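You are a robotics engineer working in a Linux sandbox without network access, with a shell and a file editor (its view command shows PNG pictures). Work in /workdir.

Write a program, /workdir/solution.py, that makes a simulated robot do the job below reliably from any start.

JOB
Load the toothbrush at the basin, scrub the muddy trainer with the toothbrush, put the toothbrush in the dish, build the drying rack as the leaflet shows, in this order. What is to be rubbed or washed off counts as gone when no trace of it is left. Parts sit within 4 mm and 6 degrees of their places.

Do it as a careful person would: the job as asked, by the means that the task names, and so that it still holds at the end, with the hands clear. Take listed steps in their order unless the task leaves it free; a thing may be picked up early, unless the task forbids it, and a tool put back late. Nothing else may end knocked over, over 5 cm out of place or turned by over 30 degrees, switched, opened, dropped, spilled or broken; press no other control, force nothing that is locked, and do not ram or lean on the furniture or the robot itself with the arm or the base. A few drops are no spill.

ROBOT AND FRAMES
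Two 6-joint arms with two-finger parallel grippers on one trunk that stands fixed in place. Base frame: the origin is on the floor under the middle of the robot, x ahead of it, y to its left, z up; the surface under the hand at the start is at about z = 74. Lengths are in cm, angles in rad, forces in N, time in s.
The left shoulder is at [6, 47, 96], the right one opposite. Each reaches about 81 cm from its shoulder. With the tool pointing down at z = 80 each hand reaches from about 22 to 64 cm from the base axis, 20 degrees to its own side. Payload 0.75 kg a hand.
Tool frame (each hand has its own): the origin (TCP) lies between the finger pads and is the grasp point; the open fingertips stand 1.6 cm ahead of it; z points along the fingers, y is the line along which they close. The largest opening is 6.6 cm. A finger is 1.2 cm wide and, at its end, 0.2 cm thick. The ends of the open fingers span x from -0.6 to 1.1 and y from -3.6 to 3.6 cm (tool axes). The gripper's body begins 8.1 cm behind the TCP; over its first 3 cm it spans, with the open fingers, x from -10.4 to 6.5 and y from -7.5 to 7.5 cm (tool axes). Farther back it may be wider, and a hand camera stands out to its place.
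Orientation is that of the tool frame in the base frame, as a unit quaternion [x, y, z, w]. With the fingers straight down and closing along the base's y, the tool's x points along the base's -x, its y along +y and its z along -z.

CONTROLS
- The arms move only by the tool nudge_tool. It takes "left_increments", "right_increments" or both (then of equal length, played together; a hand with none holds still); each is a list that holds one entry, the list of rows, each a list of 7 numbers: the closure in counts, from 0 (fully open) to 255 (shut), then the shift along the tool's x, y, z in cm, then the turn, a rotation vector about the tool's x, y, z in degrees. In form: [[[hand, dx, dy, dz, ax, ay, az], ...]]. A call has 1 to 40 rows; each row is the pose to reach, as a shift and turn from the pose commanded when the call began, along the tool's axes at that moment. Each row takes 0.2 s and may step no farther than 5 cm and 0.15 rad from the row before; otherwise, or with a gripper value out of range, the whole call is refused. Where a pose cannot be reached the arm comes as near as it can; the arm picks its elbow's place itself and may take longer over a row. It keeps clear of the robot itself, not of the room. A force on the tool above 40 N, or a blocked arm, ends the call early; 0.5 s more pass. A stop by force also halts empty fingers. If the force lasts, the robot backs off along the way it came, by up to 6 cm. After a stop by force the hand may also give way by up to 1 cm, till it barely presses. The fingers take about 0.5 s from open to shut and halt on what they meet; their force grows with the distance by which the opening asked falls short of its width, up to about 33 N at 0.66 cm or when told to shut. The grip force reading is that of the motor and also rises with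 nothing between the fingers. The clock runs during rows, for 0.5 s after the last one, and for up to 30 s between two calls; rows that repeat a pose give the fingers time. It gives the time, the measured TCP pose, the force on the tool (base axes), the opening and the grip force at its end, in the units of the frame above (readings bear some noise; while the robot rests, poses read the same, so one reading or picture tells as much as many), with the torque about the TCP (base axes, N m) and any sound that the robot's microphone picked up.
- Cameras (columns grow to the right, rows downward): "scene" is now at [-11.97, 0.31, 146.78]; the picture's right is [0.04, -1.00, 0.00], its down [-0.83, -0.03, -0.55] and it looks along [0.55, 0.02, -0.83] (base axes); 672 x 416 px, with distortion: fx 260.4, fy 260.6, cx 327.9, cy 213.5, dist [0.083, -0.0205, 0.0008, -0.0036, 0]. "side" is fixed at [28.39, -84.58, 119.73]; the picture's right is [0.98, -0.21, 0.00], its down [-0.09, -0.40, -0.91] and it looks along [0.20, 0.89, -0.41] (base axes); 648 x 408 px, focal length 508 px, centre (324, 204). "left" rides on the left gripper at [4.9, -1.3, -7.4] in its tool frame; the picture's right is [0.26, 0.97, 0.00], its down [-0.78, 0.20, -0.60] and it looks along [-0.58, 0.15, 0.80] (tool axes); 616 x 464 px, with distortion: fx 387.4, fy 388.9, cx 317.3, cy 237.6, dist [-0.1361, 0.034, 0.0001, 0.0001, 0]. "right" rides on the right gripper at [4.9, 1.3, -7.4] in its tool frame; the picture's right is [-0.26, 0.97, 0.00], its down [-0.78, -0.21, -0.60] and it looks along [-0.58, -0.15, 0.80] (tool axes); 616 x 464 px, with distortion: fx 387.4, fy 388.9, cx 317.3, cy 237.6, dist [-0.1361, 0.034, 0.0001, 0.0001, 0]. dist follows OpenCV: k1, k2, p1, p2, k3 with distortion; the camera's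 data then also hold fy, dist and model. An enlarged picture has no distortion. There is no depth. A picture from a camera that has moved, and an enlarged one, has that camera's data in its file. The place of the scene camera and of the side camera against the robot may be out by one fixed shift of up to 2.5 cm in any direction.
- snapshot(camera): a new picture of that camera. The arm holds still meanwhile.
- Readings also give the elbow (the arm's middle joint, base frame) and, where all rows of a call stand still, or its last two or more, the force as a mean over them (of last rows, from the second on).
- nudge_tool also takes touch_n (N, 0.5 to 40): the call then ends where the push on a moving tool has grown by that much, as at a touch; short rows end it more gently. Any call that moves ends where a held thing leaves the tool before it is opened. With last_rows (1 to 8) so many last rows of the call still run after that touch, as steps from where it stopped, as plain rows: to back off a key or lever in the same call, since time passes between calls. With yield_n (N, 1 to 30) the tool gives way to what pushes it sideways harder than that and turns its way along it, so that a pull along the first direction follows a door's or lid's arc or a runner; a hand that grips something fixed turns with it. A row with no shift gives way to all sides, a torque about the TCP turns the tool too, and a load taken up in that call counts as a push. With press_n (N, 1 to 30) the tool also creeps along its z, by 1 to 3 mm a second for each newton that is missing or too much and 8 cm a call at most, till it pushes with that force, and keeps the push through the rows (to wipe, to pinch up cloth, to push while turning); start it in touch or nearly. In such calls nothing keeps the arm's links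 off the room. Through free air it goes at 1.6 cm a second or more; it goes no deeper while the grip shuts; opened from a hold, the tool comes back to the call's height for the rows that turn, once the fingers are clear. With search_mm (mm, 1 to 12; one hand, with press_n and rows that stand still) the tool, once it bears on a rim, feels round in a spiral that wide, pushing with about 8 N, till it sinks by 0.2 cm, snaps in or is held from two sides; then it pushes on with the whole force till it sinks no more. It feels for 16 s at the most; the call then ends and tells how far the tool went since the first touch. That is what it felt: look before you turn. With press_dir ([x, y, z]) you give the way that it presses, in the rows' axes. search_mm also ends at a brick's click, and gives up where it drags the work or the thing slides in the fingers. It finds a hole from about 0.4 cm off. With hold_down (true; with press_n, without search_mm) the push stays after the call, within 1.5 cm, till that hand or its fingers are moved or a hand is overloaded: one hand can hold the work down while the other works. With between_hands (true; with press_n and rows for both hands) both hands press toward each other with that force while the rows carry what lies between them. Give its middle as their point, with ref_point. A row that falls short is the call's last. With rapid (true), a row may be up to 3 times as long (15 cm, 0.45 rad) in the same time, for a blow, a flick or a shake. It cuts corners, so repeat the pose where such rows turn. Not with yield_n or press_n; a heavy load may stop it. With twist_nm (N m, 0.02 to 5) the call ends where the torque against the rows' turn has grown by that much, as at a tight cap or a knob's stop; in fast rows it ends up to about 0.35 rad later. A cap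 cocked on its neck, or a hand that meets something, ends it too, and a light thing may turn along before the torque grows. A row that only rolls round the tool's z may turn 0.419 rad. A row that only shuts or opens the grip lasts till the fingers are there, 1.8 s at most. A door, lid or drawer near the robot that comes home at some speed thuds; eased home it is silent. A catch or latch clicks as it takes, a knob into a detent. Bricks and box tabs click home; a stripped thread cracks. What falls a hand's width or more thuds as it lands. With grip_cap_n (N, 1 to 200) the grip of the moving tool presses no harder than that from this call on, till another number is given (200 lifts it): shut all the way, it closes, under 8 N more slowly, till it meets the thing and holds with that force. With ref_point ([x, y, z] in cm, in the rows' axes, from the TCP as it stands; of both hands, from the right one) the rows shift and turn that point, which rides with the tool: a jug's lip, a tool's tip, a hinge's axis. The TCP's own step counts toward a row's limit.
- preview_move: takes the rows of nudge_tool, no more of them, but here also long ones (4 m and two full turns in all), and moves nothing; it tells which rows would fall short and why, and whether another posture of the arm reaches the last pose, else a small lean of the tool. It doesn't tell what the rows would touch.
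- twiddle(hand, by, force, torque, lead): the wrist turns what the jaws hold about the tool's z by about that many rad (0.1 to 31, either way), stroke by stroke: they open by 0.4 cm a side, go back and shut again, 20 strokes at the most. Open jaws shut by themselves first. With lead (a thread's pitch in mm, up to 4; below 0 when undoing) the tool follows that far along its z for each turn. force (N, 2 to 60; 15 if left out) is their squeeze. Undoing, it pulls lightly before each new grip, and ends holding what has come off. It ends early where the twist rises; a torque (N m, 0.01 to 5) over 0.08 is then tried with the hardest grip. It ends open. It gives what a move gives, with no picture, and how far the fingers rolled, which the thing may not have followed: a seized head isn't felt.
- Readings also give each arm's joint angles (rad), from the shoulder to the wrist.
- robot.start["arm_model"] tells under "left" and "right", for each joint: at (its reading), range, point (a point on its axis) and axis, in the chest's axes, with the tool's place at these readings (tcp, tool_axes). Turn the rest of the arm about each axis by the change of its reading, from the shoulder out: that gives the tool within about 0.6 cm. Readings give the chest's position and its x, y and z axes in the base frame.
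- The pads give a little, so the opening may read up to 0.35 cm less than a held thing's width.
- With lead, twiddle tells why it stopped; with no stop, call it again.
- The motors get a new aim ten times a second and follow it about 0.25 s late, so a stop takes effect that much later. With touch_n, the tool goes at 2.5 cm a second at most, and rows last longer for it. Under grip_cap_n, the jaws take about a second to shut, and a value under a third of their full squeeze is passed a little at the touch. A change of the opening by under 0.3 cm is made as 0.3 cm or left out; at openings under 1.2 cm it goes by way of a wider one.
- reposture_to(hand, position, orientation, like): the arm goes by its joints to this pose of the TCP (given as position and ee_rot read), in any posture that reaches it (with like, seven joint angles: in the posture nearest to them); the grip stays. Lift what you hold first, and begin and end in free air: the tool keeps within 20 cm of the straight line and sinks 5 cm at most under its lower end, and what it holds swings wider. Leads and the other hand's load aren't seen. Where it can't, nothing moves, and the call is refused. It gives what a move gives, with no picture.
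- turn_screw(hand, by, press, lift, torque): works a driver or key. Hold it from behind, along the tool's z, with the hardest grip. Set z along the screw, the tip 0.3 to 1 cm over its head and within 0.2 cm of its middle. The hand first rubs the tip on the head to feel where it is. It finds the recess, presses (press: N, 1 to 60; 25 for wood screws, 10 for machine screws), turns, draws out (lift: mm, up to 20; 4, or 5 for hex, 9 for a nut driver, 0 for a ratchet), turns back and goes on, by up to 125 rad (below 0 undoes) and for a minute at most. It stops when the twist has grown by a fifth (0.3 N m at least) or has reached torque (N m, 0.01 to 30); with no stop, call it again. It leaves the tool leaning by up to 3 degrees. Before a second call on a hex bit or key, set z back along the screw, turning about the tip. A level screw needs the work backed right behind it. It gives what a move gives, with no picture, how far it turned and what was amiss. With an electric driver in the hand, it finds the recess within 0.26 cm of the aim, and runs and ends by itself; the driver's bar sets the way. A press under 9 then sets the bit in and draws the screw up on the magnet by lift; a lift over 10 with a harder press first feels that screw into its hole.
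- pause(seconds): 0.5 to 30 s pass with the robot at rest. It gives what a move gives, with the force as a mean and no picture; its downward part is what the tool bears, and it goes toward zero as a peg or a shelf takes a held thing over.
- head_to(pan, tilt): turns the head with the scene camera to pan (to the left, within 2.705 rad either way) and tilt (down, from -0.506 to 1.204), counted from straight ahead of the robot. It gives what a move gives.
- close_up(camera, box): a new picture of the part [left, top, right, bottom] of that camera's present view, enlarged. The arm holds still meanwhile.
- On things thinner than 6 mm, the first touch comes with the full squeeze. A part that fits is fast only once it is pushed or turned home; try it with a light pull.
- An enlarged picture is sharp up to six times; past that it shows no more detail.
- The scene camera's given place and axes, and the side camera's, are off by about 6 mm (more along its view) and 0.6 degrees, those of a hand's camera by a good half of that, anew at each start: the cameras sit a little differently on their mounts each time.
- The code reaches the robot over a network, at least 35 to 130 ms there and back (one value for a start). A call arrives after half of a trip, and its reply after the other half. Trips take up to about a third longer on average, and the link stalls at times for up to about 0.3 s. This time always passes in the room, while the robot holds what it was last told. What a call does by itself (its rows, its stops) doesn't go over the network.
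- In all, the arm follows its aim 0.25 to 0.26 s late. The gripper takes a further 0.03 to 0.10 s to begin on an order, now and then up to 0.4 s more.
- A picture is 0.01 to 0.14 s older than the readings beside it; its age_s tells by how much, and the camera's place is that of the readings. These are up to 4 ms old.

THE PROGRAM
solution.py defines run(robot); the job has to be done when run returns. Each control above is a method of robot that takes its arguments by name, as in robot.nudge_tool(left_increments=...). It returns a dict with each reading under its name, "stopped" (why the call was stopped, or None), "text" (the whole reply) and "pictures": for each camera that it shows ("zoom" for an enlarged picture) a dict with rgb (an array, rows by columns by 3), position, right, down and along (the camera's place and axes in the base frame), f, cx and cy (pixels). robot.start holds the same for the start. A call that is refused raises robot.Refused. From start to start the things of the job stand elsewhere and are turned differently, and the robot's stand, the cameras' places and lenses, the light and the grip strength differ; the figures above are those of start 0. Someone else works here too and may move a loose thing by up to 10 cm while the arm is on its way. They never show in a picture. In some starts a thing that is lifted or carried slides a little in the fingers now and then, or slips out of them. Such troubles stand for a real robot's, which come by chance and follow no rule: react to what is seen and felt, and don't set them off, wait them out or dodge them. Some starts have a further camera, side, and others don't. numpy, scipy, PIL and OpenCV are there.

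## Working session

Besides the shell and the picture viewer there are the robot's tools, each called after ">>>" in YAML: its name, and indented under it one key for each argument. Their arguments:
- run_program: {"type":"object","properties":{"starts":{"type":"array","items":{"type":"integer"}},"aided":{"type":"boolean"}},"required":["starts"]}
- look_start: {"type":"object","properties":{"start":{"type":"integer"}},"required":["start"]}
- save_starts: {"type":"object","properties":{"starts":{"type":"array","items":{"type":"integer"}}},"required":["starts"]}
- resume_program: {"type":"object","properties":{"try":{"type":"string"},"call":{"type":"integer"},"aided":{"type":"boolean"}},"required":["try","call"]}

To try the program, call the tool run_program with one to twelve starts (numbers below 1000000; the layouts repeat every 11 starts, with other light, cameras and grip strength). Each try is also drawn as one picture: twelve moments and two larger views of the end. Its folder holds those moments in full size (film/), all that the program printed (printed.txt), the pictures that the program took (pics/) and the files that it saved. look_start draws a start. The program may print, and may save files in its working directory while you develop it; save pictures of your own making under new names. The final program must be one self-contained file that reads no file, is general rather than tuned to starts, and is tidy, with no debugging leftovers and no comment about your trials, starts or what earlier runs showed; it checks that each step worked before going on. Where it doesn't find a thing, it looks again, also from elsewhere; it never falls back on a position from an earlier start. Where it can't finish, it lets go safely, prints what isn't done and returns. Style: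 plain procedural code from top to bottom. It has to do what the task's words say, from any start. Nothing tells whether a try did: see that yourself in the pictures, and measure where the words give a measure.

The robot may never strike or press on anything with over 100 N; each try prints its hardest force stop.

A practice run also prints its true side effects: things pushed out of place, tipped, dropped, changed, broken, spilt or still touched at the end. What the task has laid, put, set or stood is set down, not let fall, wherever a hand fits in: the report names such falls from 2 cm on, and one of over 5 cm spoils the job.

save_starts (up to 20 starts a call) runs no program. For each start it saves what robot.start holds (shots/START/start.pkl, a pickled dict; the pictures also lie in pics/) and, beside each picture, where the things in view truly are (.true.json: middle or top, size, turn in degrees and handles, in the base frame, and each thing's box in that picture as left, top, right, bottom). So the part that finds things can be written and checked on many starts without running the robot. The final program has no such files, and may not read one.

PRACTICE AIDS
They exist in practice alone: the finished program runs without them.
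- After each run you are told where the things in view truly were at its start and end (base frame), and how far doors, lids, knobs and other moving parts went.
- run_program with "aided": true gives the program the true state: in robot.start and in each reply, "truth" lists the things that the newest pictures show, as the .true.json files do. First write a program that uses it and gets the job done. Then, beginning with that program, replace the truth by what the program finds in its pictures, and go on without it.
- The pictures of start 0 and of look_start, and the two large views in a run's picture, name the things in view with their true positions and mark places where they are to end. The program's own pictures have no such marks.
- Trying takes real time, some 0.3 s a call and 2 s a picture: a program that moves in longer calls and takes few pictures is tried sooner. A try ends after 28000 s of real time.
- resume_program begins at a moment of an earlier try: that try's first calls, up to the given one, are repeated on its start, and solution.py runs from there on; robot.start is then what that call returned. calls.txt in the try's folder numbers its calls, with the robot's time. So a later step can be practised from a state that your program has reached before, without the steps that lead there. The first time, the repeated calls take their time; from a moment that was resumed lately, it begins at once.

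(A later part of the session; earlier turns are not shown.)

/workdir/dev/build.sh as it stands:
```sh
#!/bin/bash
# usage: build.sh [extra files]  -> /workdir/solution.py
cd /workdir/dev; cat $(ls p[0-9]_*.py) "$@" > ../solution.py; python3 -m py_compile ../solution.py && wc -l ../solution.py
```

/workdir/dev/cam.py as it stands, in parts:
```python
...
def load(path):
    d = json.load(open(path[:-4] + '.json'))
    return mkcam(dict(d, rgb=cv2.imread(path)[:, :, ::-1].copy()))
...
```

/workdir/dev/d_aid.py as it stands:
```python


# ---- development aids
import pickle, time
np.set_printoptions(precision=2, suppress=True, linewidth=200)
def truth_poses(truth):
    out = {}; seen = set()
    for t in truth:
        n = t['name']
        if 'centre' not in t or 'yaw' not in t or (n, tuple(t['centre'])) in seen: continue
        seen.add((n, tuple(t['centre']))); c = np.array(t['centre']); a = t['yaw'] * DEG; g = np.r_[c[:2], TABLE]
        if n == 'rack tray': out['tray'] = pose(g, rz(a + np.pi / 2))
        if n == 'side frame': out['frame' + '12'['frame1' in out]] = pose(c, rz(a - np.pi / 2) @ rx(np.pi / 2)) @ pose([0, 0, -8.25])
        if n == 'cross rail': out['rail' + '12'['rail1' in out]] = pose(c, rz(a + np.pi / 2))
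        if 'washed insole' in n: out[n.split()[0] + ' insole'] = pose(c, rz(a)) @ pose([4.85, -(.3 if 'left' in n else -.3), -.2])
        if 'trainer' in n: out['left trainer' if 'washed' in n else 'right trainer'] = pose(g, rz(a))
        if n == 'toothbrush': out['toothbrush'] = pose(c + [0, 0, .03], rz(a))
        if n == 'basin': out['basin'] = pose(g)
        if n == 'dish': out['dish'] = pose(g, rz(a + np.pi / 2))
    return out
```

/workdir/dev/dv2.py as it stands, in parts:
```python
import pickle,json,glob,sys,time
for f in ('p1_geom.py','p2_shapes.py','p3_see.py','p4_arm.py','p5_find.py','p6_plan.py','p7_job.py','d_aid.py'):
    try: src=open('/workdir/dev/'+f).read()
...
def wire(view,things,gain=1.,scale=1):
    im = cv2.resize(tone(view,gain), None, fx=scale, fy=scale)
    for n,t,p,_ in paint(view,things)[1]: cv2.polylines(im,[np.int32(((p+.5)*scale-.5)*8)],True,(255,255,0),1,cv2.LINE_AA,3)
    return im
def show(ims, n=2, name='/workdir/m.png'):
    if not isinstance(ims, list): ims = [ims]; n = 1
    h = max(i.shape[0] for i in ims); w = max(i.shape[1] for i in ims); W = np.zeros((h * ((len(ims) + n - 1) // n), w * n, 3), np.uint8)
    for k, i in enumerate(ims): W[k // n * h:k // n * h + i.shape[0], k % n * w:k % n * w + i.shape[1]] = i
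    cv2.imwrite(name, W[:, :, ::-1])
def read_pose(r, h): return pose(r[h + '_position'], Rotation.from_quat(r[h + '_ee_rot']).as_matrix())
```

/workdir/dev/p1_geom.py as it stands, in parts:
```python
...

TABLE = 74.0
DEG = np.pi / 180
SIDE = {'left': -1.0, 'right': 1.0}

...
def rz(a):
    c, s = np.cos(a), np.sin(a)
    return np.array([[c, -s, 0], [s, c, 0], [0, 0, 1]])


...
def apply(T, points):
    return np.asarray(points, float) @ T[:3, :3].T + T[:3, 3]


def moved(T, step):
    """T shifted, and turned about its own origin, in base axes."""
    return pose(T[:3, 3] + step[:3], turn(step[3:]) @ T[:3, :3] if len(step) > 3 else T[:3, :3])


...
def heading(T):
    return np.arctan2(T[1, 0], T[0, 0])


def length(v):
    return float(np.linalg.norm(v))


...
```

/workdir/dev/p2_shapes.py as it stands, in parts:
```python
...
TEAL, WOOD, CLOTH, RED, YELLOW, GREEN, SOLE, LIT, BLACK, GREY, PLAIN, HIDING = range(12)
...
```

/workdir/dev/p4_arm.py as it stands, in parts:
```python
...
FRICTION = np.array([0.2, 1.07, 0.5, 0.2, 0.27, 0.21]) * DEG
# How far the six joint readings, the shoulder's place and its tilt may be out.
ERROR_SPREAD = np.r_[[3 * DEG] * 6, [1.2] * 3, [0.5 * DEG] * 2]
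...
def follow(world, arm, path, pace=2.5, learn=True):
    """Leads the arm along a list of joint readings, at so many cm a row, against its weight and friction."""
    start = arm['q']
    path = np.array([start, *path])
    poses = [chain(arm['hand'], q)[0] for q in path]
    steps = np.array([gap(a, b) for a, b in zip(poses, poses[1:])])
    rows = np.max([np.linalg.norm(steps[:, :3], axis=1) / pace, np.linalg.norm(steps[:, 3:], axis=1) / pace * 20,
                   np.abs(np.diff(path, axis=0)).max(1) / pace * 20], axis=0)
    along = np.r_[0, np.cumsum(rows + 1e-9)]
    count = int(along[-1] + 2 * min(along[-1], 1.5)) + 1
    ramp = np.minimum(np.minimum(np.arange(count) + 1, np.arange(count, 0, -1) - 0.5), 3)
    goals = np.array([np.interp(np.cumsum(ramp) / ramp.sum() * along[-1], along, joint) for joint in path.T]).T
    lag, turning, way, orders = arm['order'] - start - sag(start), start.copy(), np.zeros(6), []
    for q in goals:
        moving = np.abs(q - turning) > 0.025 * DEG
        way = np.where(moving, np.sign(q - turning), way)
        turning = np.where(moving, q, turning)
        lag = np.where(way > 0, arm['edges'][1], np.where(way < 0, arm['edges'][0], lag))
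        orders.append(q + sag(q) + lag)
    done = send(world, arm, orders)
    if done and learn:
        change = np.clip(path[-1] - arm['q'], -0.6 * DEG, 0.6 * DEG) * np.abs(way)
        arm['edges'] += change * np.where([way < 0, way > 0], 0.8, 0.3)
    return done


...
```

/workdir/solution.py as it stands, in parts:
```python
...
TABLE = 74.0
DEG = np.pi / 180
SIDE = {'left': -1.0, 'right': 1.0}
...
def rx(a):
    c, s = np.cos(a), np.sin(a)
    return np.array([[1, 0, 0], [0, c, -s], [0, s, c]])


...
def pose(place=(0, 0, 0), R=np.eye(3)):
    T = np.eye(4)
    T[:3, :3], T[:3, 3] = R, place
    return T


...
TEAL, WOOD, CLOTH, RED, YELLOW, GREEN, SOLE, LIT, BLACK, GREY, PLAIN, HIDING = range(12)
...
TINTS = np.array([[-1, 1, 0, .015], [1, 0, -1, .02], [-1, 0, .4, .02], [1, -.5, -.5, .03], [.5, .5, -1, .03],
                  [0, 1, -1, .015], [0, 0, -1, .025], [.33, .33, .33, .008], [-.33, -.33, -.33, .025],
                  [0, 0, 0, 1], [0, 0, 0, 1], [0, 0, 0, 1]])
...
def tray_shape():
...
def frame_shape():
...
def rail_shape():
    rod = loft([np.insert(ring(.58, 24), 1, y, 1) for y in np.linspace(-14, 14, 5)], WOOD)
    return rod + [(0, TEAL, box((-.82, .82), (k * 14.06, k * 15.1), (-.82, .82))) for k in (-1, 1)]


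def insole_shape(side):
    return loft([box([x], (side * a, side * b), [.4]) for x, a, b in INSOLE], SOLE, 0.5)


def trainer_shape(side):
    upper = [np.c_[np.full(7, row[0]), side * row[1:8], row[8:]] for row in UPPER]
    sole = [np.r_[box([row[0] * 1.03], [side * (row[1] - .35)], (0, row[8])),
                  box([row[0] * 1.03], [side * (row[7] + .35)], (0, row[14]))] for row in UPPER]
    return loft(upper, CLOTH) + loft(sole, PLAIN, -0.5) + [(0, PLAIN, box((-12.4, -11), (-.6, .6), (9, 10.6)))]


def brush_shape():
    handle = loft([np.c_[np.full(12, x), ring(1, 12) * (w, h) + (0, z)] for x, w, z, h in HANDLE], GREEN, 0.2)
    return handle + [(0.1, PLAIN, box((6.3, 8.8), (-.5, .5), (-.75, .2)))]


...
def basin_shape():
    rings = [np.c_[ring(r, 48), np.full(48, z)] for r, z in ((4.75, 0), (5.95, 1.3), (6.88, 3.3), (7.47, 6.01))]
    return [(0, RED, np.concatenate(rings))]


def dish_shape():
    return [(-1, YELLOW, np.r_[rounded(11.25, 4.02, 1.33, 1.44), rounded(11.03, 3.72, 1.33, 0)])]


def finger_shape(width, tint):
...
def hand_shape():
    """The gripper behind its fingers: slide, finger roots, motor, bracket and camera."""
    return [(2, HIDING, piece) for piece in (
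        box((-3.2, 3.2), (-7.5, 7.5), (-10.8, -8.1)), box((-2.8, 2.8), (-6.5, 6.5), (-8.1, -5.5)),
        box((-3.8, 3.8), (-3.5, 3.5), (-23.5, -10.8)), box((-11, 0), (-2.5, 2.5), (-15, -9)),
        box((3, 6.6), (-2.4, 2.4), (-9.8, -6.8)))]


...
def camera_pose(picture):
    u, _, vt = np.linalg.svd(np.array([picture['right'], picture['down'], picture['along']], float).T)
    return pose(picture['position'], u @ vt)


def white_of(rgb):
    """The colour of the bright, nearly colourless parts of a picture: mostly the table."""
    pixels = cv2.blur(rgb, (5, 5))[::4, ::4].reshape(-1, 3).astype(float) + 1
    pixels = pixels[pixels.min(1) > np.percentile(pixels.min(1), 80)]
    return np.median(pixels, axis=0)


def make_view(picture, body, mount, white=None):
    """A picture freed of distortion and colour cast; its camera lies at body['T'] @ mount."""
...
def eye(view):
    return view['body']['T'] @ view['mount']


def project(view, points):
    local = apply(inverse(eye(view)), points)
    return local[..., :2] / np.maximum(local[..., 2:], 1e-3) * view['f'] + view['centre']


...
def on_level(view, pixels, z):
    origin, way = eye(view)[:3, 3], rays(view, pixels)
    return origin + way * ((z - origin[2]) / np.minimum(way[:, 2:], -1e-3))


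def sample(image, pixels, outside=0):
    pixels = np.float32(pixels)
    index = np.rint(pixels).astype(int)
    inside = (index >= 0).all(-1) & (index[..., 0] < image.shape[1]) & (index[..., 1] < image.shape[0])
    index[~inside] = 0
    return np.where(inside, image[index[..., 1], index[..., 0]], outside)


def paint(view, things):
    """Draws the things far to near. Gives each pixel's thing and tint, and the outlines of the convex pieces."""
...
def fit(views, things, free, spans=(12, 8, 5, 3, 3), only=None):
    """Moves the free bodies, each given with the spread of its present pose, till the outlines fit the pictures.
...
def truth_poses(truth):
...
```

```bash
cd /workdir/dev
python3 - <<'E'
s=open('p4_arm.py').read()
s=s.replace("moving = np.abs(q - turning) > 0.025 * DEG","moving = np.abs(q - turning) > LEAST_MOVE")
s=s.replace("np.where([way < 0, way > 0], 0.8, 0.3)","np.where([way < 0, way > 0], 0.5, 0.2)")
s=s.replace("# How far the six","LEAST_MOVE = np.array([0.04, 0.04, 0.05, 0.1, 0.1, 0.15]) * DEG\n# How far the six")
open('p4_arm.py','w').write(s)
E
cat > p5_find.py <<'E'


# ---------------------------------------------------------------- finding the things

def new_things():
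    """Each thing's kind, shape and the pose in which it lies about, over its own spot of the table."""
    flat = np.eye(4)
    lying = pose([0, 0, 0.6], rx(np.pi / 2)) @ pose([0, 0, -8.25])
    table = (('tray', 'tray', tray_shape(), flat), ('basin', 'basin', basin_shape(), flat),
             ('dish', 'dish', dish_shape(), flat), ('toothbrush', 'brush', brush_shape(), pose([0, 0, 2.03])),
             ('left trainer', 'trainer', trainer_shape(1), flat), ('right trainer', 'trainer', trainer_shape(-1), flat),
             ('frame1', 'frame', frame_shape(), lying), ('frame2', 'frame', frame_shape(), lying),
             ('rail1', 'rail', rail_shape(), pose([0, 0, 0.9])), ('rail2', 'rail', rail_shape(), pose([0, 0, 0.9])),
             ('left insole', 'insole', insole_shape(1), pose([0, 0, 1.6])),
             ('right insole', 'insole', insole_shape(-1), pose([0, 0, 1.6])))
    return {name: dict(name=name, kind=kind, shape=shape, lying=rest, T=None) for name, kind, shape, rest in table}


def plan_view(views, scale=4.0):
    """The pictures of one camera as if it looked straight down, so that a thing looks alike wherever it lies."""
    place = eye(views[0])[:3, 3]
    plan = dict(body=dict(T=pose(place, np.array([[0, -1.0, 0], [-1, 0, 0], [0, 0, -1]]))), mount=np.eye(4),
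                f=np.full(2, scale * (place[2] - TABLE)), centre=scale * np.array([85 - place[1], 98 - place[0]]))
    size = (int(82 * scale), int(165 * scale))
    ground = on_level(plan, np.mgrid[:size[0], :size[1]][::-1].transpose(1, 2, 0), TABLE).reshape(*size, 3)
    plan['image'], plan['valid'] = np.ones((*size, 3), np.float32), np.zeros(size, bool)
    for view in views:
        pixels = np.float32(project(view, ground))
        valid = sample(view['valid'], pixels, False)
        plan['image'][valid] = cv2.remap(view['image'], pixels[..., 0], pixels[..., 1], cv2.INTER_LINEAR)[valid]
        plan['valid'] |= valid
    return plan
E
cat > colstat.py <<'E'
from dv2 import *
import os
def load_shot(s):
    st=pickle.load(open(f'../shots/{s}/start.pkl','rb')); tr=[]
    for f in sorted(glob.glob(f'../shots/{s}/pics/*.true.json'),key=lambda f:'scene' not in f):
        t=json.load(open(f)); tr+=t if isinstance(t,list) else t['things']
    return st,truth_poses(tr)
if __name__=='__main__':
  S={}; ims=[]
  for s in sorted(map(int,os.listdir('../shots'))):
    st,P=load_shot(s); p=st['pictures']['scene']; body=dict(T=camera_pose(p)); v=make_view(p,body,np.eye(4))
    th=new_things(); th=[dict(t,T=P[n]) for n,t in th.items() if n in P]
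    big=[t for t in th if t['kind']!='tray']
    fit([v],big,[(body,np.r_[[1.5]*3,[.6*DEG]*3])],spans=(8,6,4,3,2))
    pl=plan_view([v]); w=white_of(pl['image'][60:,60:-100]*200)/200; im=pl['image']/w
    arms=[dict(T=read_pose(st,h),shape=[(3,HIDING,p*1.15) for _,_,p in hand_shape()+finger_shape(6.6,HIDING)]) for h in SIDE]
    lab,_=paint(pl,th+arms); lab=np.where(lab<0,-1,lab%len(TINTS))
    F=np.log(np.maximum(im,0)+.02); F=np.stack([F[...,0]-F[...,1],F[...,2]-F[...,1],F[...,1]],-1)
    for t in (TEAL,WOOD,CLOTH,RED,YELLOW,GREEN,SOLE,GREY):
        m=cv2.erode(np.uint8(lab==t),np.ones((3,3)))>0
        if m.sum()>10: S.setdefault(t,[]).append(np.median(F[m],0))
    ims.append(np.uint8(np.clip(im,0,1.2)**.7*220))
  for t,v in S.items(): print(t,np.mean(v,0),np.min(v,0),np.max(v,0))
  show(ims[:6],2)
E
python3 colstat.py
```

```text
0 [-0.61  0.01 -0.41] [-0.75  0.   -0.44] [-0.53  0.03 -0.36]
1 [ 0.14 -0.27 -0.4 ] [ 0.12 -0.32 -0.43] [ 0.17 -0.24 -0.36]
2 [-0.24  0.27 -1.  ] [-0.28  0.25 -1.11] [-0.21  0.3  -0.9 ]
3 [ 0.55 -0.12 -0.88] [ 0.49 -0.15 -0.95] [ 0.59 -0.08 -0.81]
5 [-0.66 -0.39 -0.57] [-0.87 -0.44 -0.67] [-0.57 -0.33 -0.5 ]
6 [-0.12  0.01 -1.1 ] [-0.15 -0.01 -1.18] [-0.11  0.04 -1.  ]
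9 [-0.07  0.05 -0.5 ] [-0.08  0.04 -0.57] [-0.06  0.07 -0.44]
4 [ 0.16 -1.11 -0.26] [ 0.14 -1.17 -0.33] [ 0.17 -1.02 -0.21]
```

View /workdir/m.png

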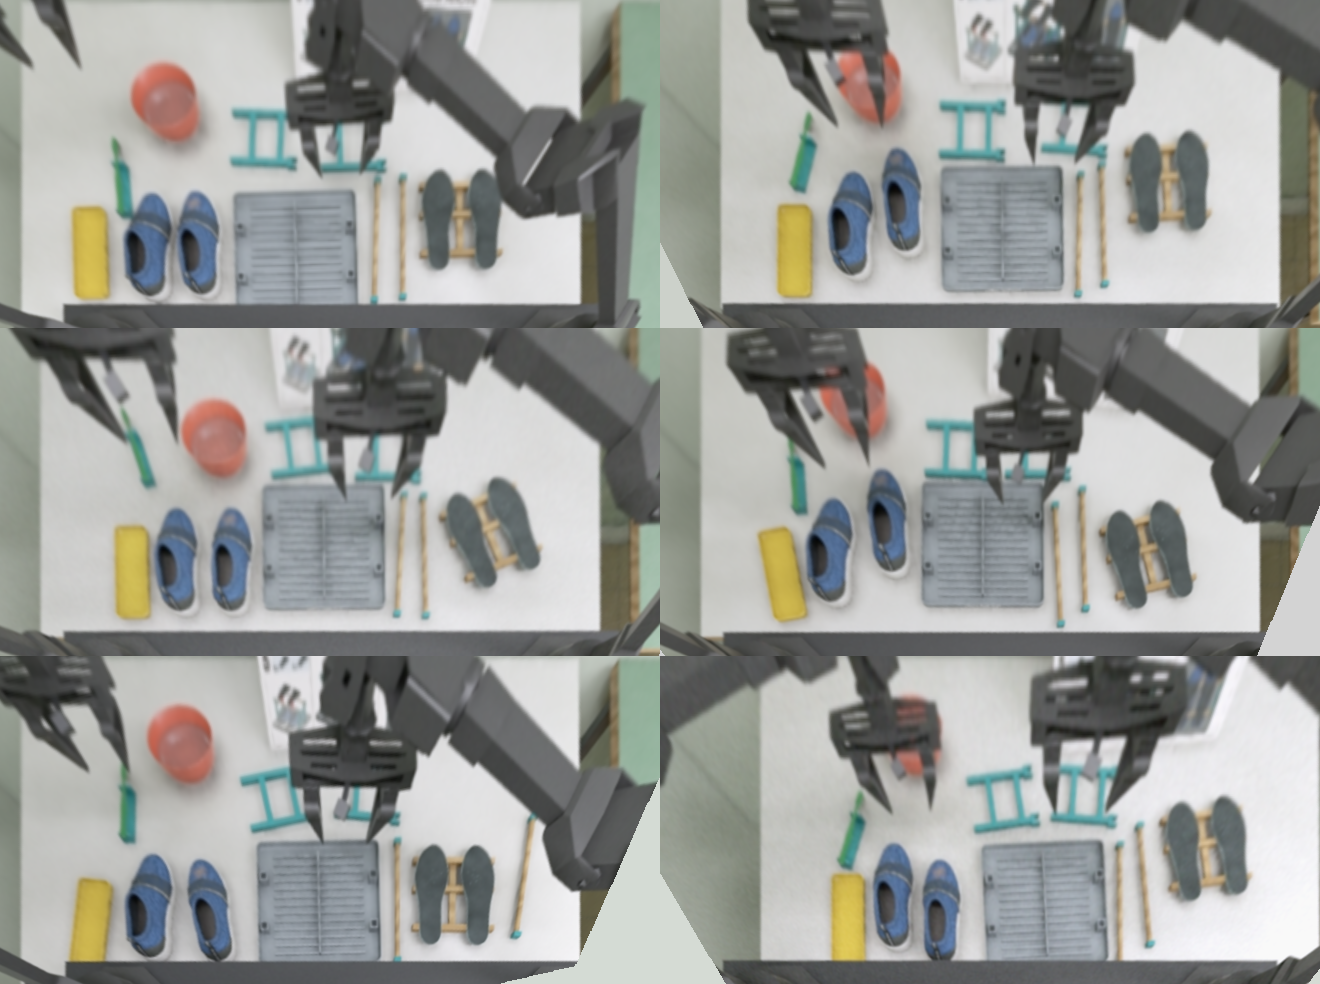

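```bash
cd /workdir/dev; cat >> p5_find.py <<'E'


def likeness(view):
    """For each tint, how like it each pixel is, from -1 to 1; 0 where the picture tells nothing."""
    logs = np.log(np.maximum(view['image'], 0) + 0.02)
    colours = np.stack([logs[..., 0] - logs[..., 1], logs[..., 2] - logs[..., 1], logs[..., 1] * 0.3], -1)
    far = np.stack([np.linalg.norm(colours - np.float32(colour) * (1, 1, 0.3), axis=-1) for _, colour in COLOURS])
    tints = np.array([tint for tint, _ in COLOURS])
    return {tint: np.float32(np.clip((far[tints != tint].min(0) - far[tints == tint].min(0)) / 0.05, -1, 1)
                             * view['valid']) for tint in set(tints) - {PLAIN}}


def match(plan, maps, thing, T, reach):
    """How well the thing, turned as at T, fits the plan at best within so many cm of T, and its pose there."""
    scale = plan['f'][0] / (eye(plan)[2, 3] - TABLE)
    corners = project(plan, apply(T, np.concatenate([piece[2] for piece in thing['shape']])))
    low, high = np.int32(corners.min(0) - 1.5 * scale), np.int32(corners.max(0) + 1.5 * scale)
    window = dict(plan, centre=plan['centre'] - low, valid=np.ones((high - low)[::-1], bool))
    labels, total = paint(window, [dict(thing, T=T)])[0], 0
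    labels[labels == LIT] = GREY
    slack = int(reach * scale)
    for tint in set(np.unique(labels)) & set(maps):
        inside = np.uint8(labels == tint)
        around = cv2.dilate(inside, np.ones((int(scale) * 2 + 1,) * 2, np.uint8)) * (labels < 0)
        template = np.float32(inside - 0.4 * around * inside.sum() / max(around.sum(), 1))
        area = cv2.warpAffine(maps[tint], np.float32([[1, 0, slack - low[0]], [0, 1, slack - low[1]]]),
                              tuple((high - low + 2 * slack).tolist()), flags=cv2.INTER_NEAREST)
        total = total + cv2.matchTemplate(area, template, cv2.TM_CCORR)
    row, column = np.unravel_index(total.argmax(), total.shape)
    shift = np.array([slack - row, slack - column, 0]) / scale * (eye(plan)[2, 3] - T[2, 3]) / (eye(plan)[2, 3] - TABLE)
    return total.max() / np.isin(labels, list(maps)).sum() / 1.4, moved(T, shift)


def spot(plan, maps, thing, near=(50, 0), reach=70):
    """Searches the plan for the thing lying about. Gives how well it fits, up to 1, and its pose."""
    rough = dict(plan, f=plan['f'] / 2, centre=(plan['centre'] - 0.5) / 2)
    small = {tint: cv2.resize(plane, None, fx=0.5, fy=0.5, interpolation=cv2.INTER_AREA) for tint, plane in maps.items()}
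    period = dict(basin=1, tray=90, dish=180, rail=180).get(thing['kind'], 360)
    found = [match(rough, small, thing, pose([*near, TABLE], rz(yaw * DEG)) @ thing['lying'], reach)
             for yaw in np.arange(0, period, 6) - period // 2]
    found = [match(plan, maps, thing, T, 5) for _, T in sorted(found, key=lambda pair: -pair[0])[:6]]
    T = max(found, key=lambda pair: pair[0])[1]
    return max((match(plan, maps, thing, moved(T, [0, 0, 0, 0, 0, yaw * DEG]), 1.5) for yaw in range(-5, 6)),
               key=lambda pair: pair[0])


def strike_out(plan, maps, things):
    """Takes what these things cover out of the maps."""
    covered = cv2.dilate(np.uint8(paint(plan, things)[0] >= 0), np.ones((3, 3), np.uint8)) > 0
    for plane in maps.values():
        plane[covered] = np.minimum(plane[covered], -0.3)
E
python3 - <<'E'
s=open('p5_find.py').read()
s=s.replace('''def new_things():''','''# Colours against the table's white: the logarithms of red over green, of blue over green and of green.
COLOURS = ((TEAL, (-.65, .01, -.42)), (TEAL, (-.9, .02, -.8)), (TEAL, (-.4, .01, -.3)), (WOOD, (.17, -.33, -.45)),
           (CLOTH, (-.3, .33, -1)), (CLOTH, (-.15, .15, -1.15)), (RED, (.55, -.12, -.88)), (RED, (.3, -.05, -.7)),
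           (YELLOW, (.16, -1.1, -.26)), (GREEN, (-.66, -.39, -.6)), (GREEN, (-.35, -.25, -.45)),
           (SOLE, (-.12, .01, -1.1)), (GREY, (-.07, .06, -.5)), (GREY, (-.08, .08, -.8)), (PLAIN, (0, 0, 0)),
           (PLAIN, (0, -.04, -.35)), (PLAIN, (0, -.1, -.7)), (PLAIN, (0, 0, -1.2)), (PLAIN, (0, 0, -1.9)),
           (PLAIN, (-.2, -.15, -.35)))


def new_things():''')
s=s.replace('''        plan['valid'] |= valid
    return plan''','''        plan['valid'] |= valid
    plan['valid'] &= ground[..., 0] > DECK_X + (DECK_X - place[0]) * (DECK_Z - TABLE) / (place[2] - DECK_Z) + 1
    plan['image'] /= np.median(plan['image'][plan['valid'] & (np.abs(ground[..., 1]) < 55)
                                             & (plan['image'].min(-1) > 0.8)], axis=0)
    return plan''')
open('p5_find.py','w').write(s)
s=open('p1_geom.py').read()
s=s.replace("TABLE = 74.0\n","TABLE = 74.0\nDECK_X, DECK_Z = 16.5, 83.5\n")
open('p1_geom.py','w').write(s)
E
cat > t_spot.py <<'E'
from colstat import *
ims=[]
for s in sorted(map(int,os.listdir('../shots'))):
    st,P=load_shot(s); p=st['pictures']['scene']; body=dict(T=camera_pose(p)); v=make_view(p,body,np.eye(4))
    arms=[dict(T=read_pose(st,h),shape=[(3,HIDING,p*1.1) for _,_,p in hand_shape()+finger_shape(6.6,HIDING)]) for h in SIDE]
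    v['valid']&=paint(v,arms)[0]<0
    t0=time.time(); pl=plan_view([v]); maps=likeness(pl); th=new_things(); o=[]
    for n,t in th.items():
        sc,T=spot(pl,maps,t); t['T']=T; strike_out(pl,maps,[t])
        c=[(length(apply(T,[0,0,8 if t['kind']=='frame' else 0])-apply(P[m],[0,0,8 if t['kind']=='frame' else 0])),m) for m in P if th[m]['kind']==t['kind']]
        d,m=min(c) if c else (-1,n); a=(heading(T)-heading(P[m]))/DEG if c else 0; per=dict(basin=1,tray=90,dish=180,rail=180).get(t['kind'],360)
        o.append('%s %.2f/%.1f/%d'%(n[:1]+n[-2:],sc,d,(a+per/2)%per-per/2))
    print(s,'%.1fs'%(time.time()-t0),' '.join(o)); ims.append(wire(pl,list(th.values())))
show(ims[5:],2)
E
python3 t_spot.py
```

```text
0 1.5s tay 0.82/0.5/1 bin 0.87/0.1/0 dsh 0.79/-1.0/0 tsh 0.76/0.6/-1 ler 0.63/0.0/1 rer 0.55/0.5/2 fe1 0.73/0.6/0 fe2 0.19/1.2/-1 rl1 0.60/1.0/0 rl2 0.50/0.8/1 lle 0.82/1.4/1 rle 0.78/0.8/-3
1 1.4s tay 0.92/2.0/-1 bin 0.24/1.3/0 dsh 0.85/2.8/1 tsh 0.83/2.5/-1 ler 0.58/2.3/2 rer 0.51/3.1/2 fe1 0.85/1.8/-1 fe2 0.10/3.9/94 rl1 0.56/1.6/1 rl2 0.57/1.6/0 lle 0.76/1.4/0 rle 0.74/1.6/-1
2 1.4s tay 0.84/2.6/0 bin 0.89/2.4/0 dsh 0.78/2.4/-1 tsh 0.57/2.5/-1 ler 0.57/2.1/1 rer 0.50/2.7/2 fe1 0.44/2.7/1 fe2 0.05/51.7/-38 rl1 0.42/2.4/0 rl2 0.34/48.2/0 lle 0.76/2.2/2 rle 0.51/2.2/0
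3 1.4s tay 0.77/1.2/0 bin 0.08/24.9/0 dsh 0.84/1.7/2 tsh 0.73/1.8/1 ler 0.61/2.0/0 rer 0.52/2.2/2 fe1 0.62/1.6/-1 fe2 0.05/34.2/140 rl1 0.64/1.0/0 rl2 0.41/47.3/-2 lle 0.87/0.9/0 rle 0.87/1.0/0
4 1.4s tay 0.85/0.6/0 bin 0.88/0.7/0 dsh 0.73/0.8/0 tsh 0.76/0.5/0 ler 0.64/0.3/1 rer 0.54/0.6/2 fe1 0.55/0.8/0 fe2 0.06/2.0/97 rl1 0.57/1.0/0 rl2 0.61/1.3/0 lle 0.85/1.2/1 rle 0.83/1.3/1
5 1.5s tay 0.86/2.1/-1 bin 0.08/14.0/0 dsh 0.79/3.2/0 tsh 0.76/1.9/0 ler 0.59/2.4/1 rer 0.53/2.4/1 fe1 0.85/2.0/-1 fe2 0.28/1.7/-1 rl1 0.50/1.2/0 rl2 0.49/1.0/0 lle 0.60/0.7/0 rle 0.34/0.7/0
6 1.5s tay 0.86/1.8/0 bin 0.65/2.4/0 dsh 0.79/2.8/3 tsh 0.12/45.5/23 ler 0.68/2.4/-1 rer 0.62/2.4/2 fe1 0.82/2.0/-1 fe2 0.07/43.3/-44 rl1 0.48/1.4/0 rl2 0.44/1.5/1 lle 0.79/1.4/1 rle 0.79/1.2/0
7 1.5s tay 0.84/2.6/0 bin 0.69/0.7/0 dsh 0.71/2.6/3 tsh 0.85/0.9/-1 ler 0.57/1.4/-2 rer 0.51/1.5/1 fe1 0.88/1.2/0 fe2 0.09/0.9/0 rl1 0.44/0.8/1 rl2 0.52/1.2/0 lle 0.68/1.1/2 rle 0.68/0.5/0
8 1.3s tay 0.83/2.1/0 bin 0.11/3.7/0 dsh 0.79/-1.0/0 tsh 0.49/2.5/0 ler 0.63/2.1/2 rer 0.58/2.9/2 fe1 0.85/2.7/1 fe2 0.23/2.8/1 rl1 0.63/2.1/0 rl2 0.48/2.1/1 lle 0.85/2.0/0 rle 0.85/2.0/0
9 1.4s tay 0.77/1.7/2 bin 0.40/0.7/0 dsh 0.67/0.0/4 tsh 0.67/0.8/0 ler 0.64/1.0/0 rer 0.55/1.1/1 fe1 0.83/1.8/1 fe2 0.20/2.0/0 rl1 0.36/2.0/0 rl2 0.32/1.8/0 lle 0.78/2.3/0 rle 0.74/2.6/0
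10 1.5s tay 0.86/0.9/-1 bin 0.27/0.6/0 dsh 0.71/1.1/2 tsh 0.65/1.1/0 ler 0.61/1.5/1 rer 0.53/1.2/1 fe1 0.78/0.8/-1 fe2 0.41/0.4/-2 rl1 0.54/0.6/0 rl2 0.55/0.7/0 lle 0.76/1.0/-1 rle 0.72/1.2/0
```

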